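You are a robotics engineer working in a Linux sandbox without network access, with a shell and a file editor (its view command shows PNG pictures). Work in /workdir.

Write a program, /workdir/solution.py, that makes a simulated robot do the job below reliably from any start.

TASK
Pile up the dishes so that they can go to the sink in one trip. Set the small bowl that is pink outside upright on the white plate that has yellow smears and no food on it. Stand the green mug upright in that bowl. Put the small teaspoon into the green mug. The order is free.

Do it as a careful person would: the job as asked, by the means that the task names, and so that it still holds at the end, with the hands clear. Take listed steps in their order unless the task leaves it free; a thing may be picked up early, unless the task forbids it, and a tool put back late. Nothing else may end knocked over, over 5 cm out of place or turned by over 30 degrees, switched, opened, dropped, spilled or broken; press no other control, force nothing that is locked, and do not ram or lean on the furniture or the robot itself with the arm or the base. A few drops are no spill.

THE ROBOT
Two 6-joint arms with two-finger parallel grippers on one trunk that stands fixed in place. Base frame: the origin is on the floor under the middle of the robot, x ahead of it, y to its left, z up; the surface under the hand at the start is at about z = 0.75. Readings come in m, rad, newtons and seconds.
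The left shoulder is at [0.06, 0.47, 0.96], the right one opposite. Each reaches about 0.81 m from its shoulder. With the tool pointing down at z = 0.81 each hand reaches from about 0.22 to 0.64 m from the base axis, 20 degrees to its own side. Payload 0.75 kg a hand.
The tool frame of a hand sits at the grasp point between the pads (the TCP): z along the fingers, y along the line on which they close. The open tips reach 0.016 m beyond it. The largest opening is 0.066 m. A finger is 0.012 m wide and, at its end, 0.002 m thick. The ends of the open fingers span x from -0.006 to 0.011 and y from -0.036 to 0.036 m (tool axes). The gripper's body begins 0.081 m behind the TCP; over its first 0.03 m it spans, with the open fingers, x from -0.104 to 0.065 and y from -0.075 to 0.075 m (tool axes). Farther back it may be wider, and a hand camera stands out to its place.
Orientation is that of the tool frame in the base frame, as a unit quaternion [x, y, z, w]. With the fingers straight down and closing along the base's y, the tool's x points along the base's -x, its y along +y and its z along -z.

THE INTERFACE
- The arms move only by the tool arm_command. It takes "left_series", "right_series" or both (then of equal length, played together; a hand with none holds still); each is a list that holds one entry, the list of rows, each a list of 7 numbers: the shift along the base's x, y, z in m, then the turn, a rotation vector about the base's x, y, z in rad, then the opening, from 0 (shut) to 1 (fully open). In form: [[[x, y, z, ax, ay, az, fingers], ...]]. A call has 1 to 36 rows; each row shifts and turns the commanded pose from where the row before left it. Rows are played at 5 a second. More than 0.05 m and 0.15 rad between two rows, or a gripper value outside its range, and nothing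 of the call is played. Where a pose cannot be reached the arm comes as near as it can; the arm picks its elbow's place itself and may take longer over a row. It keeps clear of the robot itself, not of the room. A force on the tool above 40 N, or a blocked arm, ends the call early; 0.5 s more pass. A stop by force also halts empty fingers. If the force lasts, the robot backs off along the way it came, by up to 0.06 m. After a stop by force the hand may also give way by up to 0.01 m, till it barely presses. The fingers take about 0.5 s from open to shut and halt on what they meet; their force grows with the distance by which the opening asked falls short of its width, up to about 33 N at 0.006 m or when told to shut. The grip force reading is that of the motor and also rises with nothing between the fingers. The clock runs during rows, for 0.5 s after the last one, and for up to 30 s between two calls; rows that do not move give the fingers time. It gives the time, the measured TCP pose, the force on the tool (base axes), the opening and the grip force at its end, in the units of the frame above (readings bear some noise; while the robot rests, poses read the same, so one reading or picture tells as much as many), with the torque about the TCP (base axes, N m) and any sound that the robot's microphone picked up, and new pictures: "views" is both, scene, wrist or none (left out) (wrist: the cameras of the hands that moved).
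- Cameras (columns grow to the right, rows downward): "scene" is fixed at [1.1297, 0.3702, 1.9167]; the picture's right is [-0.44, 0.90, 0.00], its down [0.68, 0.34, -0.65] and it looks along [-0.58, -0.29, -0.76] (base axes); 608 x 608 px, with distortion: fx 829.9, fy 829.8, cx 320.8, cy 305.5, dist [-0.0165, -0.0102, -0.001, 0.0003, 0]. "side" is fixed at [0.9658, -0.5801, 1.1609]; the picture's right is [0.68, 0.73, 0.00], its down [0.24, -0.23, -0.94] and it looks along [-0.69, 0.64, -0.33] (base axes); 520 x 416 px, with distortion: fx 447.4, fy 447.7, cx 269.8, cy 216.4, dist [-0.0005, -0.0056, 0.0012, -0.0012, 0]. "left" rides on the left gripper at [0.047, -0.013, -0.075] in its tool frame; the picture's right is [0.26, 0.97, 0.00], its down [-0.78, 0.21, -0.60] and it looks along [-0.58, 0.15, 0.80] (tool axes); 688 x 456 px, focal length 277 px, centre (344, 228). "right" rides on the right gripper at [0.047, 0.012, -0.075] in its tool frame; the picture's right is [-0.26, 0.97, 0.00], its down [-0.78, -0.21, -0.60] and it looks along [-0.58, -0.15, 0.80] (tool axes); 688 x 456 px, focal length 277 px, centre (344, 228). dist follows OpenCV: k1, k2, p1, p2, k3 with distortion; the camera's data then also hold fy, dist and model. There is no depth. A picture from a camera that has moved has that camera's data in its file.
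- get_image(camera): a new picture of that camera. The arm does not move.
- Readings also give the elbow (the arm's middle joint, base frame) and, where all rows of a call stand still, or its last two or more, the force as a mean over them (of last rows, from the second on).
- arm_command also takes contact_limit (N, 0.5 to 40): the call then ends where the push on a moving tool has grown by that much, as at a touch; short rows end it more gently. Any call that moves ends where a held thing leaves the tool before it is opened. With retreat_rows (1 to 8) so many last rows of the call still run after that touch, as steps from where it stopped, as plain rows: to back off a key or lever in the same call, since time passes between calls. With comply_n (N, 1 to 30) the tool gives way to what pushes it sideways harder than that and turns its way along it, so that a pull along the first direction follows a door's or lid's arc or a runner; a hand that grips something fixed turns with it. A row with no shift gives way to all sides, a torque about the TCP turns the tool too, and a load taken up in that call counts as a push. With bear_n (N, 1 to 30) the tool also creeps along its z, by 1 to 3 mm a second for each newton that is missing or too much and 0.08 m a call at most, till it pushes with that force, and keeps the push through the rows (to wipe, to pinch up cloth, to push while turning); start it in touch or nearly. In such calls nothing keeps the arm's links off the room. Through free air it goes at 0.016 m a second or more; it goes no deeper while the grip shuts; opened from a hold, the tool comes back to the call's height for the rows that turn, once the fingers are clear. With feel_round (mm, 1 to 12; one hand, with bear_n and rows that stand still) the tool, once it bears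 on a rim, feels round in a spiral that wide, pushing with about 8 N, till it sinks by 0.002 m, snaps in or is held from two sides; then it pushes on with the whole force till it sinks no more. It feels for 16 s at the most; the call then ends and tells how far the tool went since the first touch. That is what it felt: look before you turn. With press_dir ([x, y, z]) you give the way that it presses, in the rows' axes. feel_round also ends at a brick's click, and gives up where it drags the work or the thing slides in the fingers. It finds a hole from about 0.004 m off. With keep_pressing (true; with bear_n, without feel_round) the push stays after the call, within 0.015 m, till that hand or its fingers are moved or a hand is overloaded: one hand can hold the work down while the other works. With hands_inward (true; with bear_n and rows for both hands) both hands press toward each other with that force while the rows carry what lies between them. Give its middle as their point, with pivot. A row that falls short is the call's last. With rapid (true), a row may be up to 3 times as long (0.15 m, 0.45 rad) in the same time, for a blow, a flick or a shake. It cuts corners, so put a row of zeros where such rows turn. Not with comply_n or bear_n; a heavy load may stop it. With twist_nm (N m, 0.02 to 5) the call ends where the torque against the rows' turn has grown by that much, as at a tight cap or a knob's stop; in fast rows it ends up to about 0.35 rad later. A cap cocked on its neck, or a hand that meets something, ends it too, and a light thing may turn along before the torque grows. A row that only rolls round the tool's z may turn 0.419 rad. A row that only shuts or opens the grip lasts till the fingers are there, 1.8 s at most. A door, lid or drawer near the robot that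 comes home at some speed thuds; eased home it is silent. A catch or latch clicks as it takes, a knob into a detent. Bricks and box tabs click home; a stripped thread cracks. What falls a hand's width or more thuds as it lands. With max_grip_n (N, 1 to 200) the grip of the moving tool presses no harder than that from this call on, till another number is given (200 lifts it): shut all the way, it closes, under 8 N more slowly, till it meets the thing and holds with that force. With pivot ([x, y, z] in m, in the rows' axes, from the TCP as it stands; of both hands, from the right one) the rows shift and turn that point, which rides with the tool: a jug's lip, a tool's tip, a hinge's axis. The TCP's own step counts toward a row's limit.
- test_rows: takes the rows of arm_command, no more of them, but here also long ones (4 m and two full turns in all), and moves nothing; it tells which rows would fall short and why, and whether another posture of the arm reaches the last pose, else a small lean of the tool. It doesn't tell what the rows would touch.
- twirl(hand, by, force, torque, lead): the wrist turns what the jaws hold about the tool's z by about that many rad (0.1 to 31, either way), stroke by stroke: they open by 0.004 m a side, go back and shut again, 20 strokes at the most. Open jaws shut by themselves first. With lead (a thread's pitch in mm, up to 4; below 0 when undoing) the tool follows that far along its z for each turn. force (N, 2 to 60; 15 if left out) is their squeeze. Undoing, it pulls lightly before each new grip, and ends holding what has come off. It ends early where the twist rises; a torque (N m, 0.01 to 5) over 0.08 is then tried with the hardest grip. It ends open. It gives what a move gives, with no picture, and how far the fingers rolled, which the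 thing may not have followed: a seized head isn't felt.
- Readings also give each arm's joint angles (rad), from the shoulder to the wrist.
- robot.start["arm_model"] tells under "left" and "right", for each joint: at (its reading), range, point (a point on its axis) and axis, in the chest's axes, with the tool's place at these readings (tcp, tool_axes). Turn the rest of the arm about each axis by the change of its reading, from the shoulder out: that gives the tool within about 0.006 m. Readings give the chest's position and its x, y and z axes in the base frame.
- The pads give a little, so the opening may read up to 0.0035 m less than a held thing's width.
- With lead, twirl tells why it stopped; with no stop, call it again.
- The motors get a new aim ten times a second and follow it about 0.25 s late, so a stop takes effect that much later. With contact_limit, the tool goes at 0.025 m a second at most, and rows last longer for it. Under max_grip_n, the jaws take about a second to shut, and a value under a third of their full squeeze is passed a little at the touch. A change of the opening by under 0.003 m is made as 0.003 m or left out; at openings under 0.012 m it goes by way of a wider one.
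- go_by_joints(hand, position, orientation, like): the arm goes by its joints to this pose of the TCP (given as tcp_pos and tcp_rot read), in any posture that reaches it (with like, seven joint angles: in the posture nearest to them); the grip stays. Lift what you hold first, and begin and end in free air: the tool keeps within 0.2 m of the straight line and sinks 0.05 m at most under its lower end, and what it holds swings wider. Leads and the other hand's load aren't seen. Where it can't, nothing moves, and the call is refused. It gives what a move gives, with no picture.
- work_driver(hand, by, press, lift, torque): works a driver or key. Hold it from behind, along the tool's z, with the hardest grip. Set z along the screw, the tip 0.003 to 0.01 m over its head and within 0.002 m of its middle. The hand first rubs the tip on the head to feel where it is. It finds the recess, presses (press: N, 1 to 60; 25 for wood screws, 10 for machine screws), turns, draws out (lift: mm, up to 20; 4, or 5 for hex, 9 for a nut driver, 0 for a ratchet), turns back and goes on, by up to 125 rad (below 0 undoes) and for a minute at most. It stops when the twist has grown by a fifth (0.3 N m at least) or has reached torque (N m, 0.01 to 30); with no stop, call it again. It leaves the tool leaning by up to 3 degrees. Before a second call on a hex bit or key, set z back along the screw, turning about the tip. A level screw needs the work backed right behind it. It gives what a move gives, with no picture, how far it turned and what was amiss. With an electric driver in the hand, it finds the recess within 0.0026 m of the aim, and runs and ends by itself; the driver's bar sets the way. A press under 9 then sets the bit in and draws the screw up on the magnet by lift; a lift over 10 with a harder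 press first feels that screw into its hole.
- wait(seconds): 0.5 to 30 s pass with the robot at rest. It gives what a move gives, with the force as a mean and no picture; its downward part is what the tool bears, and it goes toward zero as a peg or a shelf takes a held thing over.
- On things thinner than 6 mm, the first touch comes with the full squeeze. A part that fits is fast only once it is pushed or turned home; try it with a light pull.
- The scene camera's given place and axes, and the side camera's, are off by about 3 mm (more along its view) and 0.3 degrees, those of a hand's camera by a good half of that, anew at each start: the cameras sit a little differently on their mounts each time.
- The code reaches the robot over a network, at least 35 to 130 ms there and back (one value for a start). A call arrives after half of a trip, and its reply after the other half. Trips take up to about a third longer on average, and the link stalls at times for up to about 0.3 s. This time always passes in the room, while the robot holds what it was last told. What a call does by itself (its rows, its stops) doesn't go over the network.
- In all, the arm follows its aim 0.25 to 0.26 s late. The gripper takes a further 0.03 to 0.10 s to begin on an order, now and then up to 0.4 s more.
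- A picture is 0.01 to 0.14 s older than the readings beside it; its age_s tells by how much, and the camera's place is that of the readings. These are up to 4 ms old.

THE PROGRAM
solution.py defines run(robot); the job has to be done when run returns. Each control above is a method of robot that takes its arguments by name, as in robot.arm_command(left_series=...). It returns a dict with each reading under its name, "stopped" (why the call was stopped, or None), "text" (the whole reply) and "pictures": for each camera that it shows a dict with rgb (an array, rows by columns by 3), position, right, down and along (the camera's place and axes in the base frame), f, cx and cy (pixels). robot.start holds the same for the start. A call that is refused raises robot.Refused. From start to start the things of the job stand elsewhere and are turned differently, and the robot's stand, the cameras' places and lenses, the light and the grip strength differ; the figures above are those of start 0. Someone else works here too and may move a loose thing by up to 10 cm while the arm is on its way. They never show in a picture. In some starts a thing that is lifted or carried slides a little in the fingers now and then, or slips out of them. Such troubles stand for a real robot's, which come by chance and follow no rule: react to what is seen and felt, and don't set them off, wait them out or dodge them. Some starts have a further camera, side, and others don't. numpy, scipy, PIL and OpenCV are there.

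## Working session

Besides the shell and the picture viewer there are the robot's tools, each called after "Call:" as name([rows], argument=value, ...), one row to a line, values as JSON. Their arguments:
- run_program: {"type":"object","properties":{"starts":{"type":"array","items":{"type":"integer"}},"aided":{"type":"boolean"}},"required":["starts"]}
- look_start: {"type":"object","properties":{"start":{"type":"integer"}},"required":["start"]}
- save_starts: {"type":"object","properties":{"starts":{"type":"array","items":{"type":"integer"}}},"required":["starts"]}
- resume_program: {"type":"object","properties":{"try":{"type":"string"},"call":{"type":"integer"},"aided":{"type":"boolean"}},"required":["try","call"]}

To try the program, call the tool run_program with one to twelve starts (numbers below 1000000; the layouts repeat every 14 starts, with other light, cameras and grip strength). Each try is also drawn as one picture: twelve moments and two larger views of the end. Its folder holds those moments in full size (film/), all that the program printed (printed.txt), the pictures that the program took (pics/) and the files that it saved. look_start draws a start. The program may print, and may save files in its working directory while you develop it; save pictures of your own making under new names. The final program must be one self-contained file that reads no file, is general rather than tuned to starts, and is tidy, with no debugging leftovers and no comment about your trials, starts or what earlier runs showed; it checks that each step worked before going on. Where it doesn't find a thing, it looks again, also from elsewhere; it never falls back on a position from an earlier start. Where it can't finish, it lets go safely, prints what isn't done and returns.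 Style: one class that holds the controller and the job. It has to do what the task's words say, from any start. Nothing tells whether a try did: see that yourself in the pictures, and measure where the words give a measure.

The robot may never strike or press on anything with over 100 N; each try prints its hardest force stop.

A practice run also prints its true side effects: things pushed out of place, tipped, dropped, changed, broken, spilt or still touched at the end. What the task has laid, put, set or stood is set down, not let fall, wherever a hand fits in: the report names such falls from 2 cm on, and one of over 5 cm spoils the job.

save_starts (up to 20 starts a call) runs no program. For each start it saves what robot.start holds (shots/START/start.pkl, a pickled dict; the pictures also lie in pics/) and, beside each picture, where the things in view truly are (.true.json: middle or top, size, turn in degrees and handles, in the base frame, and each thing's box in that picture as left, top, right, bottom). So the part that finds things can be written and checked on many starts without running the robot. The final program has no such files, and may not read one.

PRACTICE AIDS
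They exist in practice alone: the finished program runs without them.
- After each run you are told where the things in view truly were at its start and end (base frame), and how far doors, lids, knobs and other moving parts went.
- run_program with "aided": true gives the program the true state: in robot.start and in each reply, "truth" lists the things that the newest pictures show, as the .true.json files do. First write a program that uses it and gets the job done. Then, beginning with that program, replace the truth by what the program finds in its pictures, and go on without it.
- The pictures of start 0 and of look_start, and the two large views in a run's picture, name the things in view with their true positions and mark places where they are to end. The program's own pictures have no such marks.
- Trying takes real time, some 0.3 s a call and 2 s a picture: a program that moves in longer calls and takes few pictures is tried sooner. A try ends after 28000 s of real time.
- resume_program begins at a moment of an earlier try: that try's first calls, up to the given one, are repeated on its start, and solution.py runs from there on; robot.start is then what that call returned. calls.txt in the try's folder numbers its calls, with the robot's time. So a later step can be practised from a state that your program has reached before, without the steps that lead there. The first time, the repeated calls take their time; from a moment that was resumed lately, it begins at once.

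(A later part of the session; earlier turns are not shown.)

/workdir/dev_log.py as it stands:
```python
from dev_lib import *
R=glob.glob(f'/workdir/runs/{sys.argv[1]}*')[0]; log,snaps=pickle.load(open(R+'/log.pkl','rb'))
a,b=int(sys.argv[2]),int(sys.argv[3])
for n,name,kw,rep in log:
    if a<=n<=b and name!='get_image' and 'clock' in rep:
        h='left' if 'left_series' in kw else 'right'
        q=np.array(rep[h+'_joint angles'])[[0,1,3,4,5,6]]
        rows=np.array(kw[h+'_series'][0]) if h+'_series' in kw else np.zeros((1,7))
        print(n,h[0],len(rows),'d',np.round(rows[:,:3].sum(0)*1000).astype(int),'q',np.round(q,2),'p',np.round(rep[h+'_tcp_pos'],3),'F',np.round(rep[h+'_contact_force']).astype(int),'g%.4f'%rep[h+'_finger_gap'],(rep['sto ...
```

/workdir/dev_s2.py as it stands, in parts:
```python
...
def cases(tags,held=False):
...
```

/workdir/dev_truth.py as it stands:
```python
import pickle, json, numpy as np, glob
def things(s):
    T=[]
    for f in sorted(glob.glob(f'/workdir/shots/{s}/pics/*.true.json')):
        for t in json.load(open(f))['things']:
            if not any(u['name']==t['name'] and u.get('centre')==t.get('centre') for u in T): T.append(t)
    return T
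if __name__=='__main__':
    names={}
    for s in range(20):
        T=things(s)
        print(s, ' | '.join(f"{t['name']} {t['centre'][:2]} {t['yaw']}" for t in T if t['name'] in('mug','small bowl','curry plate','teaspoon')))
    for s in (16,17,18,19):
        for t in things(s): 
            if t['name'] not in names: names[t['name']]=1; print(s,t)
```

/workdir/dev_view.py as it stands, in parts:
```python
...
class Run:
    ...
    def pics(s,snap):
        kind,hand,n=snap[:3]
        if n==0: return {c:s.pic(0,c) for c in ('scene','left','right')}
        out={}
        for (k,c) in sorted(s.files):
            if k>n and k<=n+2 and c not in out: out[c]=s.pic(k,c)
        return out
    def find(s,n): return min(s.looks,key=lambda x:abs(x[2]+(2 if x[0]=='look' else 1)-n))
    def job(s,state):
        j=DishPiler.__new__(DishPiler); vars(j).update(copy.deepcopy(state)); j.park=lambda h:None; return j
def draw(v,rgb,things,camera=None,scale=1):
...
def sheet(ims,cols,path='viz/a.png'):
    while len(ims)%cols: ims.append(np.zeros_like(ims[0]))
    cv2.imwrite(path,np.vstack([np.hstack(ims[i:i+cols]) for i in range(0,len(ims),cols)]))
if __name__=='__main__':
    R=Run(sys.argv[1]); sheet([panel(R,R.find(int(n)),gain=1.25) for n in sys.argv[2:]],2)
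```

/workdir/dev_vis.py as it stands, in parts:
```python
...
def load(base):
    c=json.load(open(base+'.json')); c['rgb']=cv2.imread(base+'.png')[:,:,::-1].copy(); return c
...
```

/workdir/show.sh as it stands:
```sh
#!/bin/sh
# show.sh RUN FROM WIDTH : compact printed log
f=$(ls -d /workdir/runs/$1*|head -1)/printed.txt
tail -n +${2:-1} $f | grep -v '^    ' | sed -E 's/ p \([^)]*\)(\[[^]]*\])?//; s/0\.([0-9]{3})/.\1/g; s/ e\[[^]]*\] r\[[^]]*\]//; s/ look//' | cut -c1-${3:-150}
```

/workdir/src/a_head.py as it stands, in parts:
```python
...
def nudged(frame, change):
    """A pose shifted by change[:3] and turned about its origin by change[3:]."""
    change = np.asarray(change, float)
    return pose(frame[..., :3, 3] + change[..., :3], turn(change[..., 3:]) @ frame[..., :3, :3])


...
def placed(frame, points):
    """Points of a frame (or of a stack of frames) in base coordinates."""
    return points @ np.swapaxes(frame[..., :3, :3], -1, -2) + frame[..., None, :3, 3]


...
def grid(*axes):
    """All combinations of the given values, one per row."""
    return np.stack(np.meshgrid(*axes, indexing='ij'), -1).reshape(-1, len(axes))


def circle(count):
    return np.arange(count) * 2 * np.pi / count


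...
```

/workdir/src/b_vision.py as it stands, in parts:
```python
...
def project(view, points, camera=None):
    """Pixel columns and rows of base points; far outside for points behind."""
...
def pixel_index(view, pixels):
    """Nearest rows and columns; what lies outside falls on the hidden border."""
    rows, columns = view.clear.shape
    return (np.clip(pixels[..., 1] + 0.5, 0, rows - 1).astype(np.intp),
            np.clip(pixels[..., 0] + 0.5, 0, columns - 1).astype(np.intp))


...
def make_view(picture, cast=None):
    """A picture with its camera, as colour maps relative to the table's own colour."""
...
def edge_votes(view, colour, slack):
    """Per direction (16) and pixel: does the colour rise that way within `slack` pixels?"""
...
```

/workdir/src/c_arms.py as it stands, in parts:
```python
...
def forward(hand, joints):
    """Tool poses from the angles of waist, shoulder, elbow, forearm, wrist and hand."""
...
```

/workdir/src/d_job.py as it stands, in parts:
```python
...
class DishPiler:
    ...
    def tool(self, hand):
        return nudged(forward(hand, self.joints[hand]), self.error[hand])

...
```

```bash
cd /workdir && for s in 1 6 7; do echo "=== $s"; ./show.sh 012_start$s 1 170; done; cat dev_plan.py dev_lib.py; free -g; nproc
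```

```text
=== 1
3 7s SURVEY m (.616 -.051 .750 t0)[-2 8 0 T0] b (.313 .143 .750 t0)[-3 5 -0 T0] s (.614 -.228 .750 t0)[1 9 0 T0]
PLAN bowl right 0.08 direct elbow 1.09 tilt 20 20
6 16s r S:bmp W:b g.0499 b (.313 .143 .750 t0)[-3 5 0 T0]
11 22s r S:bmp W:b g.0499 b (.313 .143 .750 t0)[-3 5 0 T0]
16 27s r S:bmp W:b g.0092 b* (.309 .143 .770 t6)[-4 3 -4 T2]
21 36s r S:bmp W:bp g.0092 b* (.345 -.149 .805 t0)[-0 3 -5 T4]
24 38s r S:bmp W:bp g.0092 b* (.347 -.152 .779 t1)[-0 3 -5 T4]
28 land [ 9.5  5.9  1.4 -3. ]
32 51s SURVEY m (.616 -.051 .750 t0)[-2 8 0 T0] b (.343 -.146 .755 t0)[-2 7 -0 T0] s (.614 -.228 .750 t0)[1 9 0 T0]
PLAN mug right 4.87 direct elbow 0.98 tilt 45 45
35 59s r S:bmp W:m g.0422 m (.616 -.051 .750 t0)[-2 7 0 T0]
38 61s r S:bmp W:m g.0422 m (.616 -.051 .750 t0)[-2 7 0 T0]
42 65s r S:bmp W:m g.0422 m (.617 -.051 .750 t0)[-2 7 0 T0]
47 70s r S:bmp W:m g.0053 m* (.614 -.058 .775 t3)[-2 4 -0 T3]
48 SLIDE mug [ 1. 13.  2.] g.0053 T6 z.900
52 81s r S:bmp W:m g.0053 m* (.336 -.137 .847 t2)[3 8 5 T5]
55 84s r S:bmp W:m g.0053 m* (.340 -.138 .797 t0)[3 7 5 T4]
59 land [11.7  8.2  6.6  5.3]
63 98s SURVEY m (.340 -.143 .773 t0)[-3 -0 -0 T5] b (.343 -.147 .755 t0)[-3 7 -0 T0] s (.614 -.228 .750 t0)[1 9 0 T0]
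PLAN spoon right 0.52 direct elbow 1.18 tilt 27 45
66 102s r S:bmp W:bmp g.0660 s (.614 -.228 .750 t0)[1 9 0 T0]
69 108s r S:bmp W: g.0341 s (.614 -.228 .750 t0)[1 9 0 T0]
72 110s r S:bmp W: g.0341 s (.585 -.221 .750 t0)[-28 16 0 T0]
PLAN spoon right 0.56 direct elbow 1.06 tilt 9 63
76 121s r S:bmp W:bmp g.0660 s (.578 -.220 .750 t0)[-35 17 0 T0]
80 130s r S:bmp W: g.0341 s (.578 -.220 .750 t0)[-35 17 0 T0]
84 134s r S:bmp W: g.0341 s (.590 -.226 .750 t0)[-23 11 0 T0]
94 land [21.  16.6 12.5  9.2  4.9 -0.2 -4.1 -6.9 -7.9 -8.1]
96 145s r S:bmp W: g.0332 s (.591 -.226 .750 t0)[-22 11 0 T0]
101 150s r S:bmp W: g.0018 s* (.599 -.226 .775 t0)[-18 2 -6 T90]
102 SLIDE spoon [ 10. -12.   6.] g.0018 T64 z.887
106 162s r S:bmp W:m g.0018 s* (.356 -.158 1.001 t72)[2 -5 5 T97]
109 165s r S:bmp W:m g.0018 s* (.357 -.158 .961 t72)[-0 -4 5 T97]
112 169s r S:bmp W: g.0018 s* (.357 -.157 .872 t72)[-0 -4 5 T97]
116 land [10.4  6.3  2.5  0.3]
120 183s SURVEY m (.341 -.144 .773 t1)[-3 -0 -0 T5] b (.344 -.147 .755 t0)[-2 7 -0 T0]
123 188s r S:bmp W:bmp g.0658 
END calls 124 clock 192.0 cpu 21
=== 6
3 7s SURVEY m (.651 .127 .750 t0)[1 -5 0 T0] b (.330 .238 .750 t0)[-0 -3 0 T0] s (.576 -.079 .750 t0)[-1 -7 0 T0]
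PLAN bowl left 0.02 direct elbow 1.94 tilt 20 20
6 13s l S:bmp W:bmp g.0499 b (.330 .238 .750 t0)[-0 -3 -0 T0]
9 15s l S:bmp W:bp g.0499 b (.283 .173 .750 t0)[-1 -3 -0 T0]
PLAN bowl left 0.02 direct elbow 2.03 tilt 20 20
12 18s l S:bmp W:bp g.0499 b (.283 .173 .750 t0)[-1 -3 0 T0]
16 23s l S:bmp W:b g.0499 b (.284 .173 .750 t0)[-0 -3 0 T0]
20 26s l S:bmp W:bp g.0097 b* (.277 .178 .764 t4)[-0 -2 -5 T1]
24 33s l S:bmp W:bp g.0097 b* (.289 -.005 .801 t1)[0 -1 -2 T2]
28 36s l S:bmp W:bp g.0097 b* (.288 -.012 .776 t2)[1 -2 -4 T3]
33 land [ 9.9  6.9  4.  -2.3]
37 51s SURVEY m (.651 .127 .750 t0)[1 -5 0 T0] b (.281 -.013 .755 t0)[-1 -4 -0 T0] s (.576 -.079 .750 t0)[-1 -7 0 T0]
PLAN mug left 2.52 direct elbow 1.07 tilt 40 40
40 56s l S:bmp W:m g.0417 m (.651 .127 .750 t0)[1 -4 0 T0]
45 62s l S:bmp W:m g.0418 m (.652 .129 .750 t0)[2 -3 -1 T0]
50 67s l S:bmp W:m g.0075 m* (.645 .129 .771 t2)[2 -2 -1 T5]
55 77s l S:bmp W:m g.0075 m* (.266 -.012 .847 t3)[1 -3 0 T4]
58 78s l S:bmp W:m g.0075 m* (.272 -.011 .844 t1)[-0 -3 0 T2]
64 84s l S:bmp W:bm g.0075 m* (.274 -.013 .796 t0)[0 -3 0 T3]
70 land [8.  6.  2.1 0.5 0. ]
74 100s SURVEY m (.261 .001 .773 t5)[-25 -8 1 T18] b (.282 -.016 .755 t0)[-0 -4 -0 T0] s (.575 -.079 .750 t0)[-2 -7 0 T0]
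PLAN mug right 2.12 direct elbow 1.33 tilt 5 0
77 106s r S:bmp W:bmp g.0420 m (.261 .001 .773 t5)[-9 11 -1 T18]
PLAN mug left 2.07 direct elbow 1.36 tilt 5 0
81 117s l S:bmp W:bmp g.0424 m (.261 .000 .774 t5)[-9 10 -1 T18]
85 122s l S:bmp W:bmp g.0424 m (.261 -.000 .773 t5)[-11 11 -0 T18]
90 127s l S:bmp W:bmp g.0056 m* (.266 -.013 .792 t14)[-1 -4 -1 T18]
95 140s l S:bmp W:bmp g.0054 m* (.266 -.008 .844 t3)[-4 -7 0 T4]
98 141s l S:bmp W:bmp g.0054 m* (.270 -.002 .844 t1)[-5 -7 1 T2]
102 145s l S:bmp W:bmp g.0054 m* (.274 -.001 .796 t1)[-4 -7 1 T3]
107 land [8.4 3.  2.6 1.7]
111 159s SURVEY m (.269 -.002 .773 t0)[-0 -3 -1 T3] b (.275 -.009 .755 t0)[-1 -3 -0 T0] s (.575 -.080 .750 t0)[-2 -8 0 T0]
PLAN spoon right 4.43 relay elbow 1.07 tilt 29 29
114 173s r S:bmp W: g.0340 s (.575 -.080 .750 t0)[-2 -8 0 T0]
117 174s r S:bmp W: g.0340 s (.567 -.071 .750 t0)[-10 1 0 T0]
126 land [16.7 17.4 14.2  9.1  7.9  2.7  2.6  2.6]
128 184s r S:bmp W: g.0347 s (.565 -.074 .750 t0)[-12 -2 0 T0]
133 189s r S:bmp W: g.0040 s* (.560 -.073 .771 t1)[-12 -2 -2 T21]
137 194s r S:bmp W:p g.0040 s* (.485 -.018 .773 t1)[-7 -2 0 T22]
140 195s r S:bmp W:p g.0040 s* (.481 -.019 .771 t0)[-5 -2 1 T22]
145 land [12.6  8.1  3.2  1.1  1. ]
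149 210s SURVEY m (.269 -.002 .773 t1)[-0 -3 -1 T3] b (.275 -.009 .755 t0)[-1 -3 -0 T0] s (.490 -.022 .750 t0)[0 -5 0 T13]
PLAN spoon left 0.65 direct elbow 0.95 tilt 18 54
152 216s l S:bmp W:bmp g.0660 s (.490 -.022 .750 t0)[0 -5 0 T13]
155 223s l S:bmp W:p g.0340 s (.490 -.022 .750 t0)[0 -5 0 T13]
162 land [17.1 13.6 10.2  5.4  0.7 -0.3 -0.3]
164 232s l S:bmp W: g.0331 s (.490 -.014 .750 t0)[0 3 0 T13]
165 STOPPED stopped in row 1 (left hand): the force on the tool passed its limit a
169 236s l S:bmp W:p g.0070 s* (.490 -.016 .784 t1)[1 5 -2 T12]
172 244s l S:bmp W:bmp g.0070 s* (.293 -.004 .998 t72)[4 -3 3 T71]
176 247s l S:bmp W:bmp g.0070 s* (.291 -.002 .955 t72)[5 -4 1 T72]
179 250s l S:bmp W: g.0070 s* (.292 -.004 .872 t72)[4 -5 0 T72]
183 land [ 8.9  6.3  2.1 -1.4]
188 267s SURVEY m (.269 -.002 .773 t0)[-0 -3 -1 T3] b (.275 -.009 .755 t0)[-1 -3 -0 T0]
191 273s l S:bmp W:bmp g.0660 
END calls 192 clock 278.1 cpu 33
=== 7
3 8s SURVEY m (.518 .122 .750 t0)[3 -1 0 T0] b (.258 .153 .750 t0)[1 -2 0 T0] s (.581 -.165 .750 t0)[5 -5 0 T0]
PLAN bowl right 0.06 direct elbow 1.06 tilt 20 20
6 16s r S:bmp W:bmp g.0500 b (.258 .152 .750 t0)[1 -3 0 T0]
9 19s r S:bmp W:bmp g.0500 b (.258 .153 .750 t0)[1 -2 0 T0]
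16 26s r S:bmp W:b g.0500 b (.258 .153 .750 t0)[1 -2 0 T0]
21 31s r S:bmp W:b g.0100 b* (.258 .152 .773 t2)[3 -1 -3 T2]
26 40s r S:mp W:bp g.0100 b* (.293 -.120 .803 t1)[4 -2 3 T1]
30 43s r S:bmp W:bmp g.0100 b* (.289 -.122 .778 t1)[4 -3 3 T1]
35 land [10.9  8.1  4.8  3.5  2.6]
39 57s SURVEY m (.518 .122 .750 t0)[3 -1 0 T0] b (.286 -.117 .755 t0)[2 -3 -0 T0] s (.581 -.165 .750 t0)[5 -5 0 T0]
PLAN mug left 1.64 direct elbow 1.54 tilt 30 30
42 62s l S:bmp W:bm g.0420 m (.518 .122 .750 t0)[3 -0 0 T0]
45 64s l S:bmp W:bmp g.0420 m (.518 .123 .750 t0)[3 0 0 T0]
49 69s l S:bmp W:m g.0420 m (.518 .124 .750 t0)[3 1 0 T0]
54 74s l S:bmp W:mp g.0057 m* (.514 .127 .774 t1)[4 1 -0 T2]
58 82s l S:bmp W:bm g.0057 m* (.279 -.122 .845 t1)[3 -2 1 T2]
61 85s l S:bmp W:bm g.0057 m* (.276 -.123 .794 t0)[2 -1 -1 T3]
66 land [9.4 4.4 2.9 0.2 0.1]
70 101s SURVEY m (.274 -.120 .773 t3)[-2 0 -1 T4] b (.287 -.117 .755 t0)[2 -3 -0 T0] s (.580 -.164 .750 t0)[4 -4 0 T0]
PLAN spoon right 1.16 direct elbow 1.10 tilt 13 63
73 106s r S:bmp W:bmp g.0660 s (.580 -.164 .750 t0)[4 -4 0 T0]
76 110s r S:bmp W: g.0340 s (.580 -.164 .750 t0)[4 -4 0 T0]
85 land [17.5 18.2 14.8 11.4  9.   8.9  8.9  8.8]
87 122s r S:bp W: g.0352 s (.575 -.162 .750 t0)[-1 -2 0 T0]
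98 land [21.3 16.1 13.9 10.4  5.8  0.5 -1.2 -1.3]
100 135s r S:bp W: g.0343 s (.565 -.149 .750 t0)[-11 11 0 T0]
Trouble: the fingers missed the spoon
106 148s SURVEY m (.274 -.120 .773 t3)[-2 0 -1 T4] b (.286 -.117 .755 t0)[1 -3 -0 T0] s (.582 -.163 .750 t0)[5 -4 0 T13]
PLAN spoon right 1.15 direct elbow 1.09 tilt 21 54
109 152s r S:bmp W:bmp g.0660 s (.582 -.163 .750 t0)[5 -4 0 T13]
112 158s r S:bmp W: g.0340 s (.582 -.163 .750 t0)[5 -4 0 T13]
115 160s r S:bmp W: g.0340 s (.574 -.156 .750 t0)[-3 3 0 T13]
121 land [19.7 15.2 11.3 11.1 11.3 11.3]
123 168s r S:bp W: g.0352 s (.576 -.156 .750 t0)[-1 3 0 T13]
134 land [21.7 21.6 19.  15.  11.2  6.4  1.9 -1.3 -1.2 -1.3]
136 180s r S:bmp W: g.0348 s (.563 -.143 .750 t0)[-14 16 0 T13]
137 STOPPED stopped in row 1 (right hand): the force on the tool passed its limit 
Trouble: the right arm was stopped: stopped in row 1 (right hand): the force on the tool passed its limit at 40 N (the readings are from after the stop); the commanded po
142 192s SURVEY m (.274 -.120 .773 t3)[-2 0 -1 T4] b (.287 -.117 .755 t0)[2 -3 -0 T0] s (.587 -.161 .750 t0)[6 -5 0 T13]
PLAN spoon right 1.32 direct elbow 0.95 tilt 21 54
145 197s r S:bmp W:bmp g.0660 s (.587 -.161 .750 t0)[6 -5 0 T13]
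148 202s r S:bmp W: g.0340 s (.587 -.161 .750 t0)[6 -5 0 T13]
151 204s r S:bmp W: g.0340 s (.579 -.153 .750 t0)[-2 3 0 T13]
157 land [19.3 14.7 12.2 11.7 11.7 11.7]
159 212s r S:bmp W: g.0352 s (.581 -.155 .750 t0)[-0 1 0 T13]
169 land [23.  19.  16.3 12.1  8.   3.1  0.2 -0.7 -0.8]
171 224s r S:bmp W: g.0345 s (.570 -.140 .750 t0)[-11 16 0 T13]
Trouble: the fingers missed the spoon
177 236s SURVEY m (.274 -.120 .773 t3)[-2 0 -1 T4] b (.287 -.117 .755 t0)[2 -3 -0 T0] s (.582 -.161 .750 t0)[3 -4 0 T5]
PLAN spoon right 1.42 direct elbow 0.95 tilt 13 63
180 241s r S:bmp W:bmp g.0660 s (.582 -.161 .750 t0)[3 -4 0 T5]
183 246s r S:bmp W: g.0340 s (.582 -.161 .750 t0)[3 -4 0 T5]
191 land [21.3 19.6 15.7 10.3  8.8  8.8  8.7  8.7]
193 256s r S:bp W: g.0357 s (.576 -.157 .750 t0)[-3 0 0 T5]
198 261s r S:bp W: g.0067 s* (.574 -.155 .775 t0)[-0 8 -1 T7]
202 270s r S:bmp W:bp g.0067 s* (.256 -.104 .997 t72)[-3 2 2 T73]
206 273s r S:bmp W:bmp g.0067 s* (.262 -.105 .958 t72)[-2 2 4 T73]
209 277s r S:bmp W: g.0067 s* (.259 -.107 .870 t72)[-5 2 6 T73]
214 land [9.1 5.4 2.6 1.2 0.4]
218 291s SURVEY m (.276 -.119 .773 t2)[-2 1 -0 T9] b (.287 -.117 .755 t0)[1 -2 -0 T0]
221 296s r S:bmp W:bmp g.0658 
END calls 222 clock 300.2 cpu 27
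from dev_lib import *
class R: pass
print(forward('right',PARKED))
for s in map(int,sys.argv[1:]):
    r=R(); r.start=pickle.load(open(f'shots/{s}/start.pkl','rb'))
    r.get_image=lambda camera: r.start
    j=DishPiler(r); j.park=lambda h:None; t0=time.time(); j.survey(); t1=time.time()
    for h in HANDS: seen=j.look(h); print(s,h,seen.in_wrist,j.error[h][:3]*1000,np.degrees(j.error[h][3:]))
    t2=time.time(); print('  clutter',j.clutter[1:,:3].round(2).tolist())
    for n in ('bowl','mug','spoon'):
        for k in range(3):
            try: p=j.plan(n)
            except RuntimeError as e: print('  ',e); break
            a=j.things[n]@p.hold; b=p.goal@p.hold
            print('  ',n,p.hand,'%.2f'%p.cost,'direct' if p.direct else 'RELAY %s'%p.goal[:2,3],'tilt %.0f %.0f'%(180-tilt_of(a),180-tilt_of(b)),j.solve(p.hand,a).round(1),j.solve(p.hand,b).round(1))
            j.things[n]=p.goal
            if p.direct: break
    print('  times %.1f %.1f %.1f'%(t1-t0,t2-t1,time.time()-t2))
import sys,time,pickle,glob,json
exec(''.join(open(f).read() for f in sorted(glob.glob('/workdir/src/[a-d]_*.py'))))
from dev_truth import things
np.set_printoptions(precision=3,suppress=True,linewidth=200)
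               total        used        free      shared  buff/cache   available
Mem:               3           0           3           0           0           3
Swap:              0           0           0
2
```

```bash
cd /workdir && cat > dev_w.py <<'E'
from dev_view import *
R=Run(sys.argv[1]); ims=[]
for n in map(int,sys.argv[2:]):
    s=R.find(n); kind,hand,k,before,after,truth=s; P=R.pics(s); j=R.job(after)
    w=make_view(P[hand]); cam=j.tool(hand)@np.linalg.inv(forward(hand,j.joints[hand]))@w.camera
    b=draw(w,P[hand]['rgb'],{k:v for k,v in j.things.items() if k=='spoon'},cam,0.8)
    b=np.clip(b*1.3,0,255).astype(np.uint8); cv2.putText(b,str(k+2),(4,18),0,0.6,(0,255,255),2); ims.append(b)
sheet(ims,3)
E
python dev_w.py 012_start7 76 87 100 115 123 136 159 171 193; python dev_log.py 012_start7 76 102
```

```text
77 r 8 d [  4   3 -67] q [ 0.64  0.9   1.12 -0.2   0.93  1.5 ] p [ 0.545 -0.147  0.778] F [-15 -11   4] g0.0340 
78 r 2 d [ 7  5 24] q [ 0.64  0.9   1.12 -0.21  0.92  1.51] p [ 0.548 -0.145  0.779] F [ 8  6 -6] g0.0340 
79 r 2 d [ -5  -4 -25] q [ 0.65  0.9   1.12 -0.21  0.9   1.52] p [ 0.549 -0.143  0.78 ] F [2 0 4] g0.0340 
80 r 2 d [ 0  0 -4] q [ 0.65  0.9   1.12 -0.21  0.9   1.52] p [ 0.549 -0.142  0.777] F [-2 -2  4] g0.0340 
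81 r 2 d [ 0  0 -4] q [ 0.65  0.91  1.12 -0.21  0.88  1.52] p [ 0.55  -0.142  0.773] F [5 3 5] g0.0340 
82 r 2 d [ 0  0 -4] q [ 0.65  0.91  1.12 -0.22  0.88  1.52] p [ 0.55  -0.142  0.771] F [2 2 9] g0.0340 
83 r 2 d [ 0  0 -4] q [ 0.65  0.91  1.12 -0.22  0.88  1.52] p [ 0.55  -0.142  0.771] F [-2  0 12] g0.0345 
84 r 2 d [ 0  0 -4] q [ 0.65  0.91  1.12 -0.22  0.88  1.52] p [ 0.55  -0.142  0.771] F [-8 -6 17] g0.0348 
85 r 2 d [ 0  0 -4] q [ 0.65  0.91  1.12 -0.22  0.87  1.53] p [ 0.551 -0.142  0.771] F [-20 -14  20] g0.0352 
88 r 4 d [-2 -3 42] q [ 0.64  0.88  1.16 -0.21  0.89  1.52] p [ 0.544 -0.147  0.775] F [16 14 -8] g0.0340 
89 r 4 d [ 6  2 23] q [ 0.64  0.86  1.15 -0.22  0.91  1.52] p [ 0.547 -0.147  0.794] F [ 1  2 -8] g0.0340 
90 r 3 d [-14  14 -22] q [ 0.67  0.87  1.12 -0.22  0.94  1.54] p [ 0.539 -0.132  0.796] F [-17 -14   2] g0.0340 
91 r 2 d [-1  0 -4] q [ 0.68  0.88  1.11 -0.21  0.95  1.54] p [ 0.538 -0.131  0.793] F [-16 -14   3] g0.0340 
92 r 2 d [ 0  0 -5] q [ 0.68  0.88  1.11 -0.21  0.95  1.54] p [ 0.537 -0.132  0.788] F [-16 -12   4] g0.0340 
93 r 2 d [ 0 -1 -5] q [ 0.68  0.89  1.11 -0.21  0.94  1.54] p [ 0.538 -0.131  0.786] F [-7 -4  4] g0.0340 
94 r 2 d [ 0 -1 -5] q [ 0.68  0.9   1.11 -0.21  0.92  1.55] p [ 0.539 -0.13   0.782] F [4 3 5] g0.0340 
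95 r 2 d [ 0  0 -5] q [ 0.68  0.9   1.12 -0.21  0.92  1.55] p [ 0.538 -0.13   0.777] F [4 3 6] g0.0340 
96 r 2 d [ 0  0 -4] q [ 0.68  0.91  1.12 -0.22  0.91  1.55] p [ 0.537 -0.132  0.772] F [-5 -5  4] g0.0340 
97 r 2 d [ 0  0 -4] q [ 0.68  0.92  1.12 -0.22  0.91  1.56] p [ 0.538 -0.132  0.77 ] F [-15 -12   7] g0.0340 
98 r 2 d [ 0  0 -4] q [ 0.68  0.92  1.11 -0.22  0.91  1.56] p [ 0.538 -0.132  0.77 ] F [-11  -9  10] g0.0343 
101 r 2 d [0 0 0] q [ 0.67  0.92  1.11 -0.22  0.91  1.56] p [ 0.538 -0.131  0.768] F [-9 -8  9] g0.0000 
102 r 2 d [0 0 0] q [ 0.67  0.92  1.11 -0.22  0.91  1.56] p [ 0.538 -0.131  0.768] F [-8 -7  8] g0.0000 
```

View /workdir/viz/a.png

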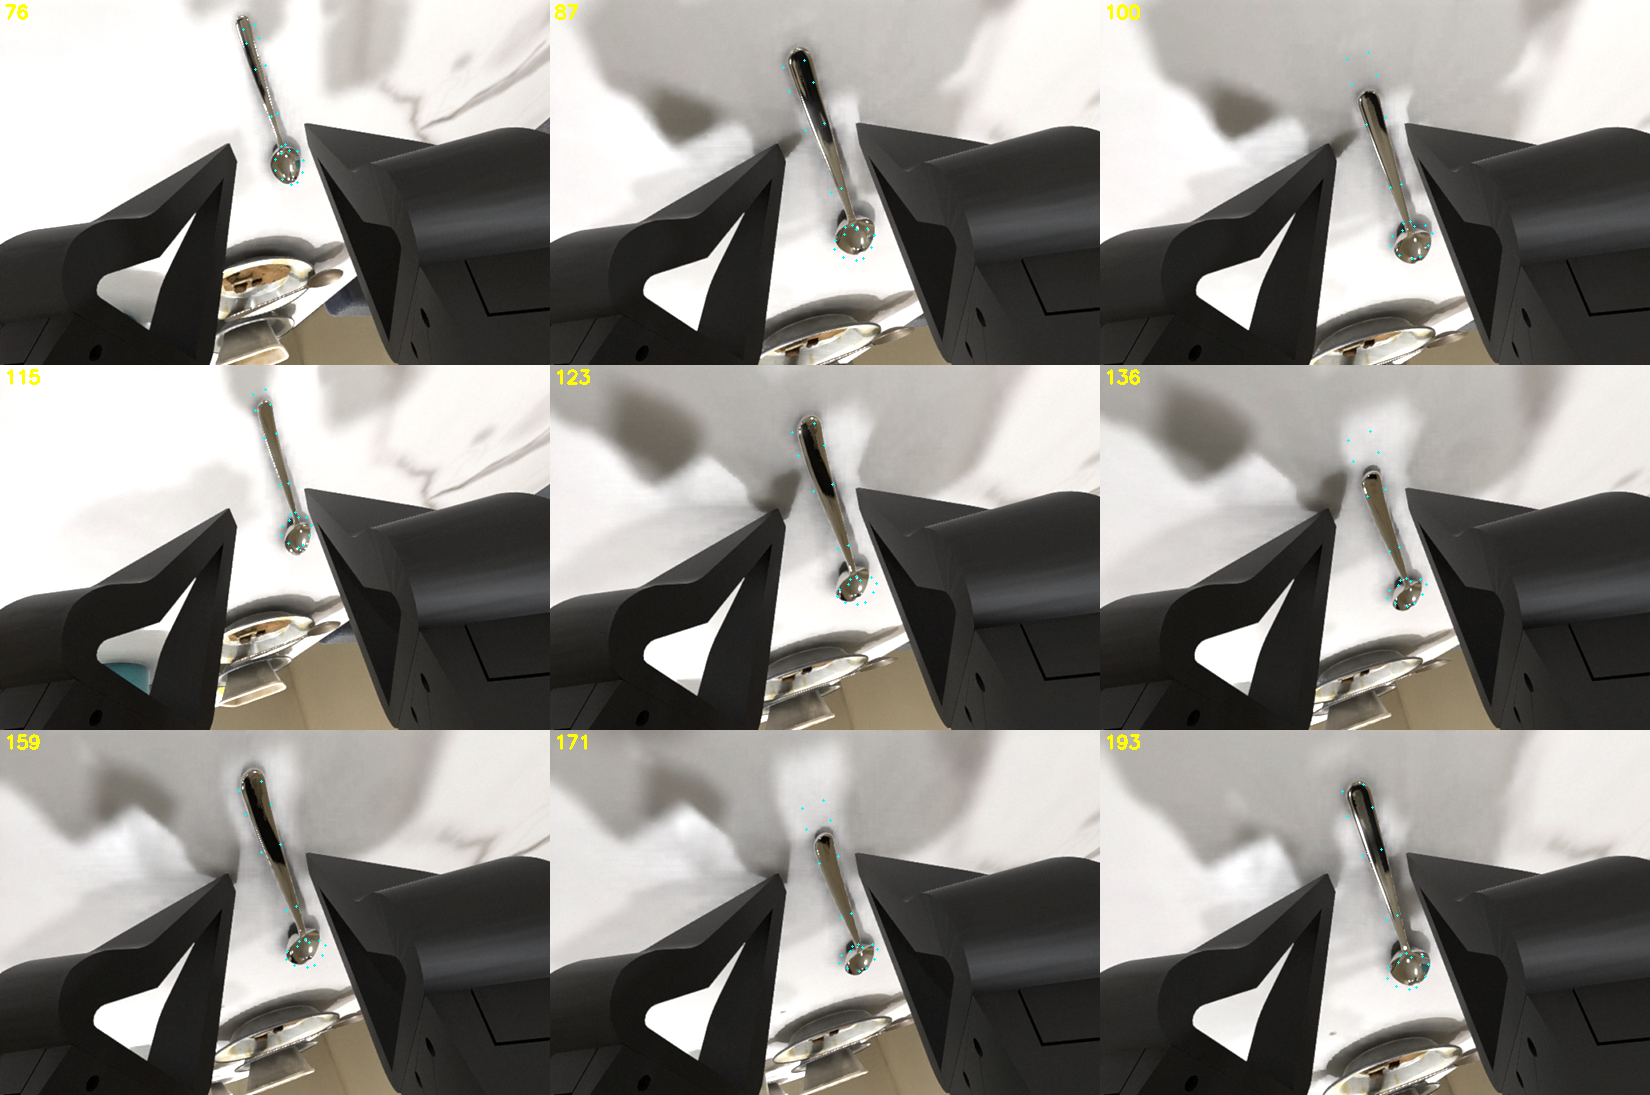

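```bash
cd /workdir && cat > dev_s3.py <<'E'
from dev_s2 import *
C=[]
for t,n,j,hand,w,truth in cases(['009_start5','009_start10','012_start1','012_start2','012_start4','012_start6','012_start7','012_start8']):
    C.append((t,n,j.tool(hand),j.things['spoon'],w.camera,w.rgb,w.cast,dict(fx=w.fx,fy=w.fy,cx=w.cx,cy=w.cy),truth['spoon'],{k:v for k,v in j.things.items() if k!='spoon'}))
pickle.dump(C,open('viz/spoons.pkl','wb')); print(len(C)); print([(c[0][4:],c[1],round(c[2][2,3],3)) for c in C]); print(C[0][8])
E
python dev_s3.py; ls runs/012_start0 runs/012_start0/pics | head -20
```

```text
59
[('start5', 81, np.float64(0.854)), ('start5', 87, np.float64(0.836)), ('start5', 90, np.float64(0.835)), ('start5', 131, np.float64(0.847)), ('start5', 134, np.float64(0.851)), ('start5', 137, np.float64(0.843)), ('start5', 141, np.float64(0.83)), ('start5', 144, np.float64(0.829)), ('start10', 86, np.float64(0.855)), ('start10', 91, np.float64(0.835)), ('start1', 69, np.float64(0.849)), ('start1', 72, np.float64(0.831)), ('start1', 80, np.float64(0.859)), ('start1', 84, np.float64(0.838)), ('start1', 96, np.float64(0.767)), ('start2', 66, np.float64(0.852)), ('start2', 78, np.float64(0.765)), ('start2', 107, np.float64(0.852)), ('start2', 110, np.float64(0.837)), ('start2', 122, np.float64(0.767)), ('start4', 82, np.float64(0.852)), ('start4', 92, np.float64(0.767)), ('start4', 123, np.float64(0.855)), ('start4', 133, np.float64(0.767)), ('start6', 114, np.float64(0.847)), ('start6', 117, np.float64(0.832)), ('start6', 128, np.float64(0.765)), ('start6', 155, np.float64(0.852)), ('start6', 164, np.float64(0.766)), ('start7', 76, np.float64(0.854)), ('start7', 87, np.float64(0.767)), ('start7', 100, np.float64(0.767)), ('start7', 112, np.float64(0.852)), ('start7', 115, np.float64(0.833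)), ('start7', 123, np.float64(0.766)), ('start7', 136, np.float64(0.766)), ('start7', 148, np.float64(0.853)), ('start7', 151, np.float64(0.832)), ('start7', 159, np.float64(0.766)), ('start7', 171, np.float64(0.766)), ('start7', 183, np.float64(0.852)), ('start7', 193, np.float64(0.767)), ('start8', 88, np.float64(0.856)), ('start8', 91, np.float64(0.834)), ('start8', 94, np.float64(0.835)), ('start8', 106, np.float64(0.767)), ('start8', 134, np.float64(0.856)), ('start8', 137, np.float64(0.835)), ('start8', 140, np.float64(0.833)), ('start8', 151, np.float64(0.767)), ('start8', 163, np.float64(0.767)), ('start8', 213, np.float64(0.852)), ('start8', 216, np.float64(0.838)), ('start8', 226, np.float64(0.767)), ('start8', 277, np.float64(0.855)), ('start8', 280, np.float64(0.834)), ('start8', 283, np.float64(0.837)), ('start8', 293, np.float64(0.767)), ('start8', 305, np.float64(0.767))]
{'name': 'teaspoon', 'centre': [0.619, -0.108, 0.757], 'size': [0.14, 0.029, 0.014], 'yaw': 7.0, 'tilt': 0, 'foot_top_z': [0.75, 0.764], 'handles': [[0.6, -0.111, 0.757]]}
runs/012_start0:
calls.txt
film
film.png
pics
printed.txt
solution.py

runs/012_start0/pics:
000_left.json
000_left.png
000_right.json
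000_right.png
000_scene.json
000_scene.png
000_side.json
000_side.png
004_scene.json
004_scene.png
007_scene.json
```

```bash
cd /workdir && cat > dev_s4.py <<'E'
from dev_view import *
C=pickle.load(open('viz/spoons.pkl','rb'))
def vw(c):
    t,n,tool,guess,cam,rgb,cast,k,truth,others=c
    v=make_view(dict(rgb=rgb,position=cam[:3,3],right=cam[:3,0],down=cam[:3,1],along=cam[:3,2],f=k['fx'],cx=k['cx'],cy=k['cy']),cast); v.rgb=rgb; return v
if __name__=='__main__':
    ims=[]
    for i in (1,5,9,11,14,15,16,19,20,21,23,26,28,31,43,45,50,53,57,58):
        c=C[i]; v=vw(c)
        a=np.ascontiguousarray(c[5][0:400,200:560,::-1]); cv2.putText(a,'%d %s %d'%(i,c[0][4:],c[1]),(4,18),0,0.6,(0,255,255),2); ims.append(a)
    sheet(ims,5)
E
python dev_s4.py
```

```text
(no output)
```

View /workdir/viz/a.png

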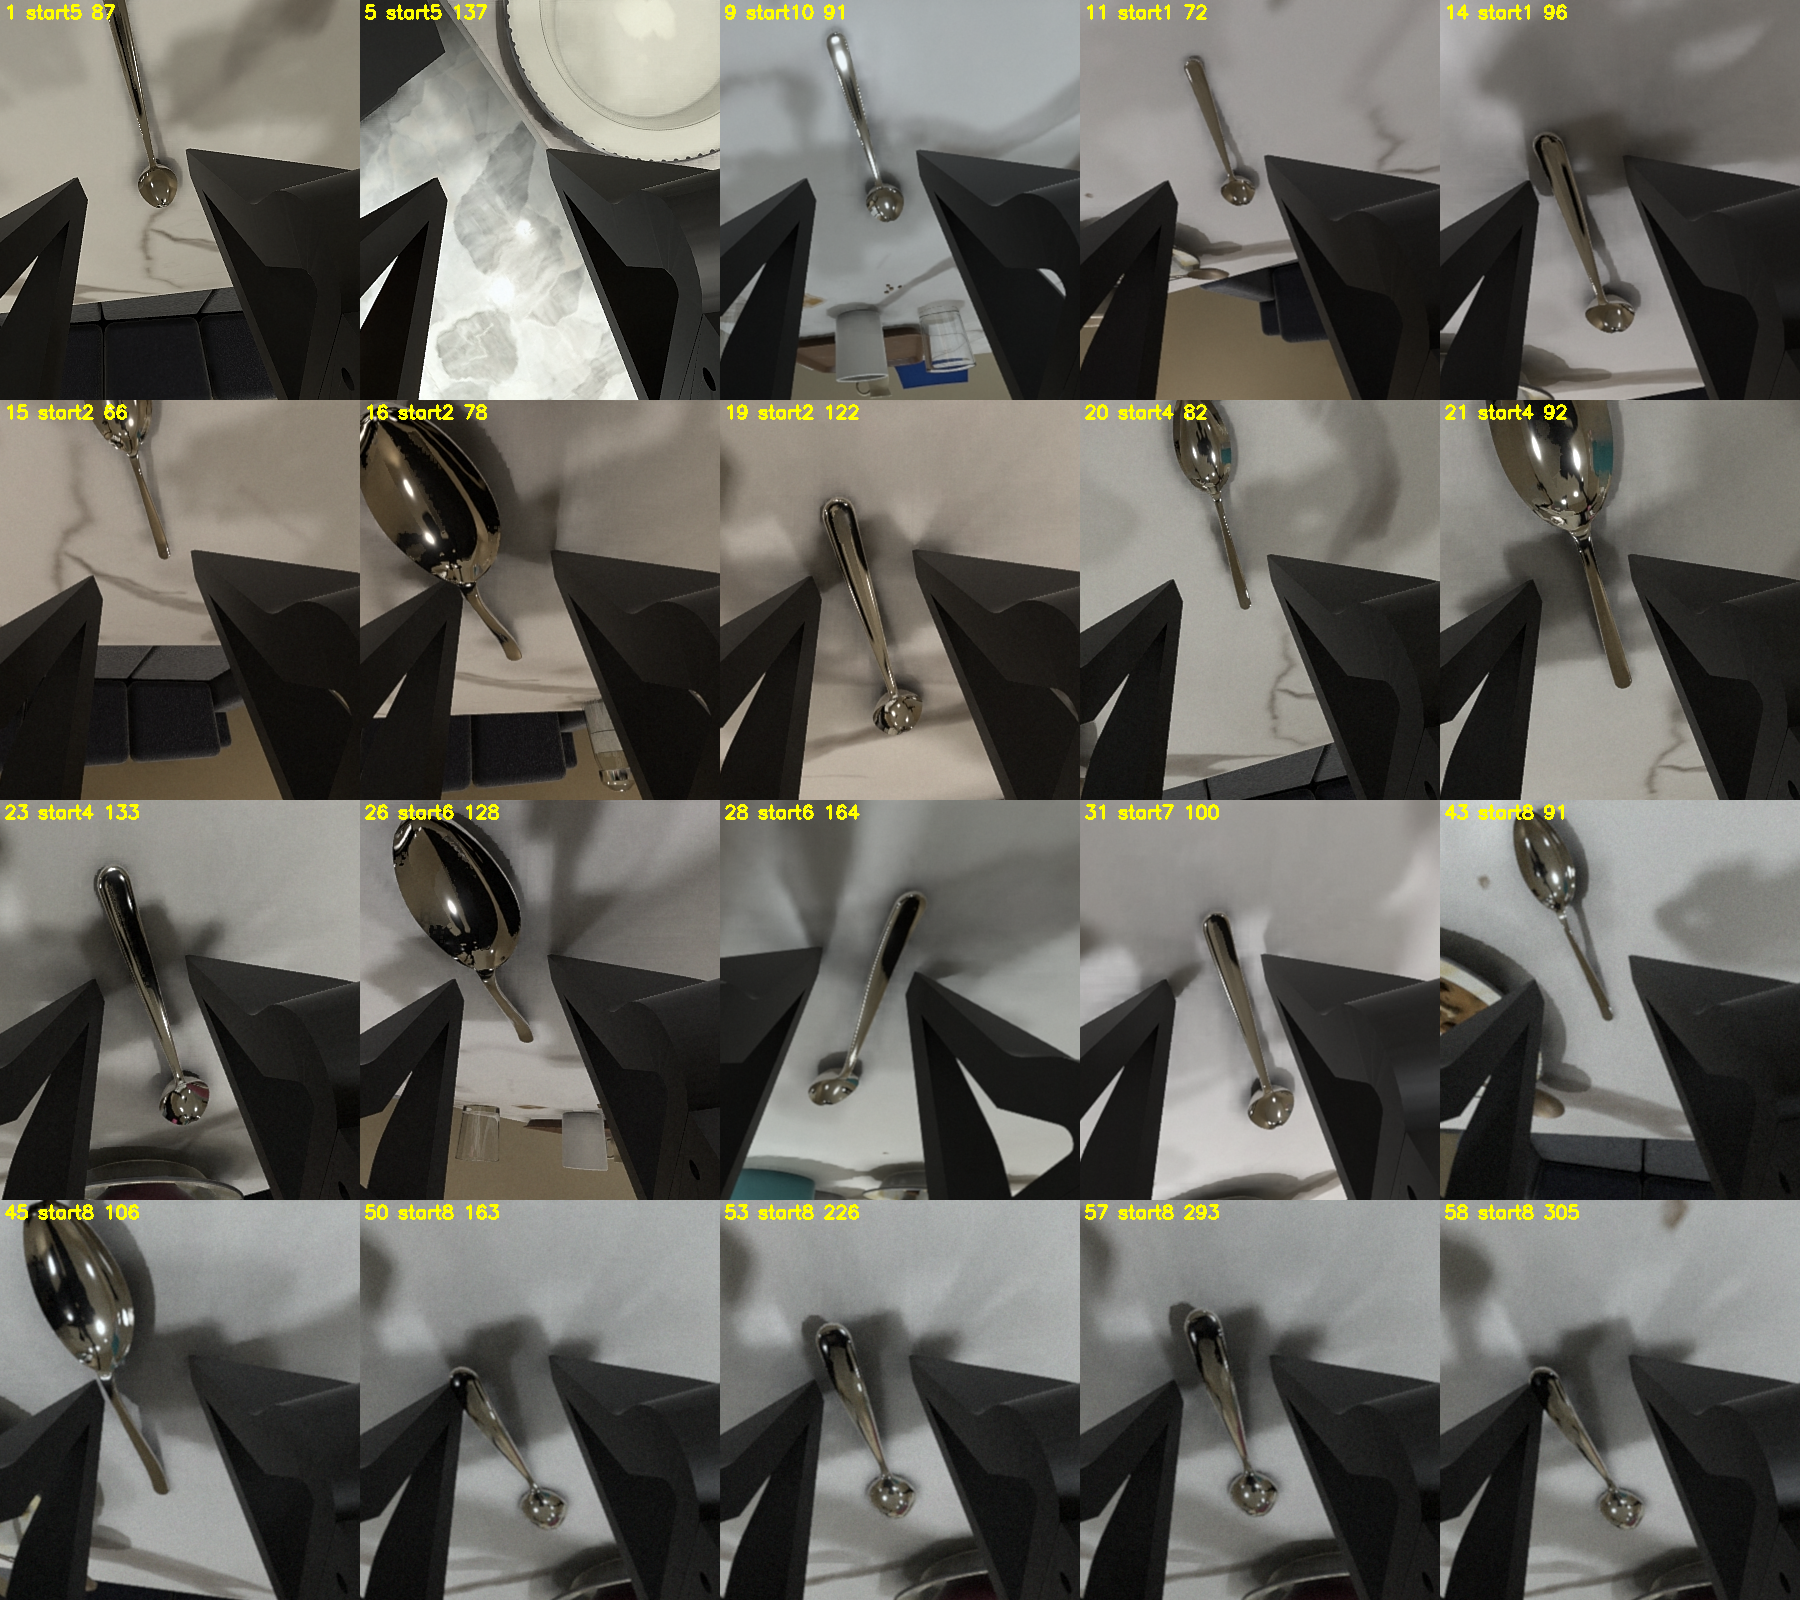

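```bash
cd /workdir && cat > dev_s5.py <<'E'
from dev_s4 import *
import scipy.optimize as so
SP=np.array([[-0.070,0.0,0.004],[-0.0688,0.003,0.004],[-0.066,0.0045,0.004],[-0.060,0.0047,0.004],[-0.045,0.004,0.005],[-0.010,0.0028,0.009],[0.016,0.002,0.013],[0.022,0.003,0.012],[0.027,0.008,0.011],[0.034,0.0125,0.010],[0.045,0.0145,0.009],[0.057,0.012,0.009],[0.066,0.007,0.010],[0.070,0.0,0.010]])
def loop(SP,step=0.003):
    side=np.r_[SP,SP[-2::-1]*(1,-1,1)]
    way=np.r_[0,np.cumsum(np.linalg.norm(np.diff(side,axis=0),axis=1))]
    s=np.linspace(0,way[-1],110,endpoint=False)
    return np.stack([np.interp(s,way,c) for c in side.T],-1)
def vw2(c):
    v=vw(c); v.clear[2:140,2:-2]=True; v.open_to['dark']=v.clear&~v.painted['pink']&~v.painted['green']; return v
def edges(view,frames,camera,slack,P):
    pixels=project(view,placed(frames,P),camera)
    along=np.roll(pixels,-1,-2)-np.roll(pixels,1,-2); index=pixel_index(view,pixels)
    d=np.round(np.arctan2(along[...,0],-along[...,1])*8/np.pi).astype(np.intp)%8
    L=edge_votes(view,'dark',slack); key=('u',slack)
    if key not in view.votes: view.votes[key]=np.maximum(L[:8],L[8:])
    w=np.linalg.norm(along,axis=-1).clip(0,30)/2*view.open_to['dark'][index]
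    return (w*(view.votes[key][(d,*index)]/255-0.5)).sum(-1),w.sum(-1)
def fit(v,tool,guess,P,zs=0.006):
    mount=np.linalg.inv(tool)@v.camera
    def state(x):
        z=np.zeros(x.shape[:-1]+(1,))
        return nudged(guess,np.concatenate([x[...,:2],z,z,z,x[...,2:3]],-1)),nudged(tool,np.concatenate([z,z,x[...,3:6],z],-1))@mount
    def score(x,slack):
        f,c=state(x); return edges(v,f,c,slack,P)[0]
    g=grid(*[np.arange(-10,11)*0.003]*2,np.arange(-4,5)*0.04,[0],[0],[0])
    sc=score(g,5); x=g[sc.argmax()]
    S=np.array([0.008,0.008,0.03,zs,0.05,0.05])
    rng=np.random.default_rng(0); 
    pop=g[np.argsort(sc)[-30:]]
    for k,slack in enumerate((5,4,4,3,3,2,2,2)):
        tries=pop[rng.integers(len(pop),size=800)]+rng.standard_normal((800,6))*S*0.7*0.72**k
        tries[:len(pop)]=pop
        sc=score(tries,slack)-4*np.square(tries[:,3:]/S[3:]).sum(1)
        pop=tries[np.argsort(sc)[-30:]]
    x=pop[-10:].mean(0); f,c=state(x); s,l=edges(v,f,c,2,P)
    return f,c,x,s,l
if __name__=='__main__':
    ims=[];P=loop(SP)
    for i in (1,5,9,11,14,15,16,19,20,21,23,26,28,31,43,45,50,53,57,58):
        c=C[i]; v=vw2(c); t0=time.time(); f,cam,x,s,l=fit(v,c[2],c[3],P,0.002 if c[2][2,3]<0.8 else 0.006)
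        print(i,np.round(x*[1000,1000,57,1000,57,57],1),'%.0f/%.0f %.2fs'%(s,l,time.time()-t0))
        a=np.ascontiguousarray(c[5][:,:,::-1])
        for u in project(v,placed(f,P),cam):
            if abs(u).max()<2000: cv2.circle(a,tuple(int(round(k)) for k in u),1,(255,255,0),-1)
        a=a[0:400,200:560].copy(); cv2.putText(a,'%d %.2f'%(i,s/l),(4,18),0,0.6,(0,255,255),2); ims.append(a)
    sheet(ims,5)
E
python dev_s5.py
```

```text
1 [-12.9  -1.1  -1.8  -0.9   0.1  -0.4] 232/464 0.18s
5 [29.6 33.2  7.9  1.7  0.2 -0.4] 35/316 0.16s
9 [-0.1  5.   0.3  2.5  0.4 -0.3] 203/441 0.15s
11 [  9.9 -12.4   0.    3.2  -1.5  -1.6] 175/363 0.15s
14 [ 10.1 -12.2  -0.3   0.2  -0.8  -0.2] 244/492 0.16s
15 [-11.8   1.4   1.2  -1.1  -1.8   1.5] 158/359 0.16s
16 [ 4.7 -3.8 -0.7  1.9 -1.5  1. ] 282/578 0.16s
19 [-6.1  8.8 -1.1  0.6 -2.   0.1] 230/533 0.16s
20 [ 0.7  4.5 -1.1 -2.7  0.3  1. ] 201/442 0.15s
21 [-9.2 -1.7 -0.4  1.2  0.1  2.7] 298/632 0.16s
23 [-4.4 -2.6  1.7  0.2 -1.5  1.3] 283/599 0.16s
26 [ 2.5  4.9  0.6  5.  -1.  -4.8] 205/580 0.15s
28 [ 1.  -5.7 -0.8  3.1  1.9 -4.1] 198/511 0.15s
31 [ 8.5 -8.6  0.3 -0.1 -0.2 -0.7] 246/513 0.15s
43 [ 7.  -9.1  4.7  8.5 -0.7  0.5] 223/494 0.15s
45 [ 6.5 -5.3  0.2  3.3 -2.5  0.8] 326/690 0.15s
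50 [-16.5  18.4   7.1   0.7   2.2   3.8] 124/393 0.15s
53 [-10.   11.3   0.2   1.1   3.2   4.4] 177/421 0.15s
57 [-8.  10.7 -0.5  2.4  3.3  4.2] 219/490 0.14s
58 [-14.9  18.5   6.5   1.4   1.5   4.5] 128/391 0.15s
```

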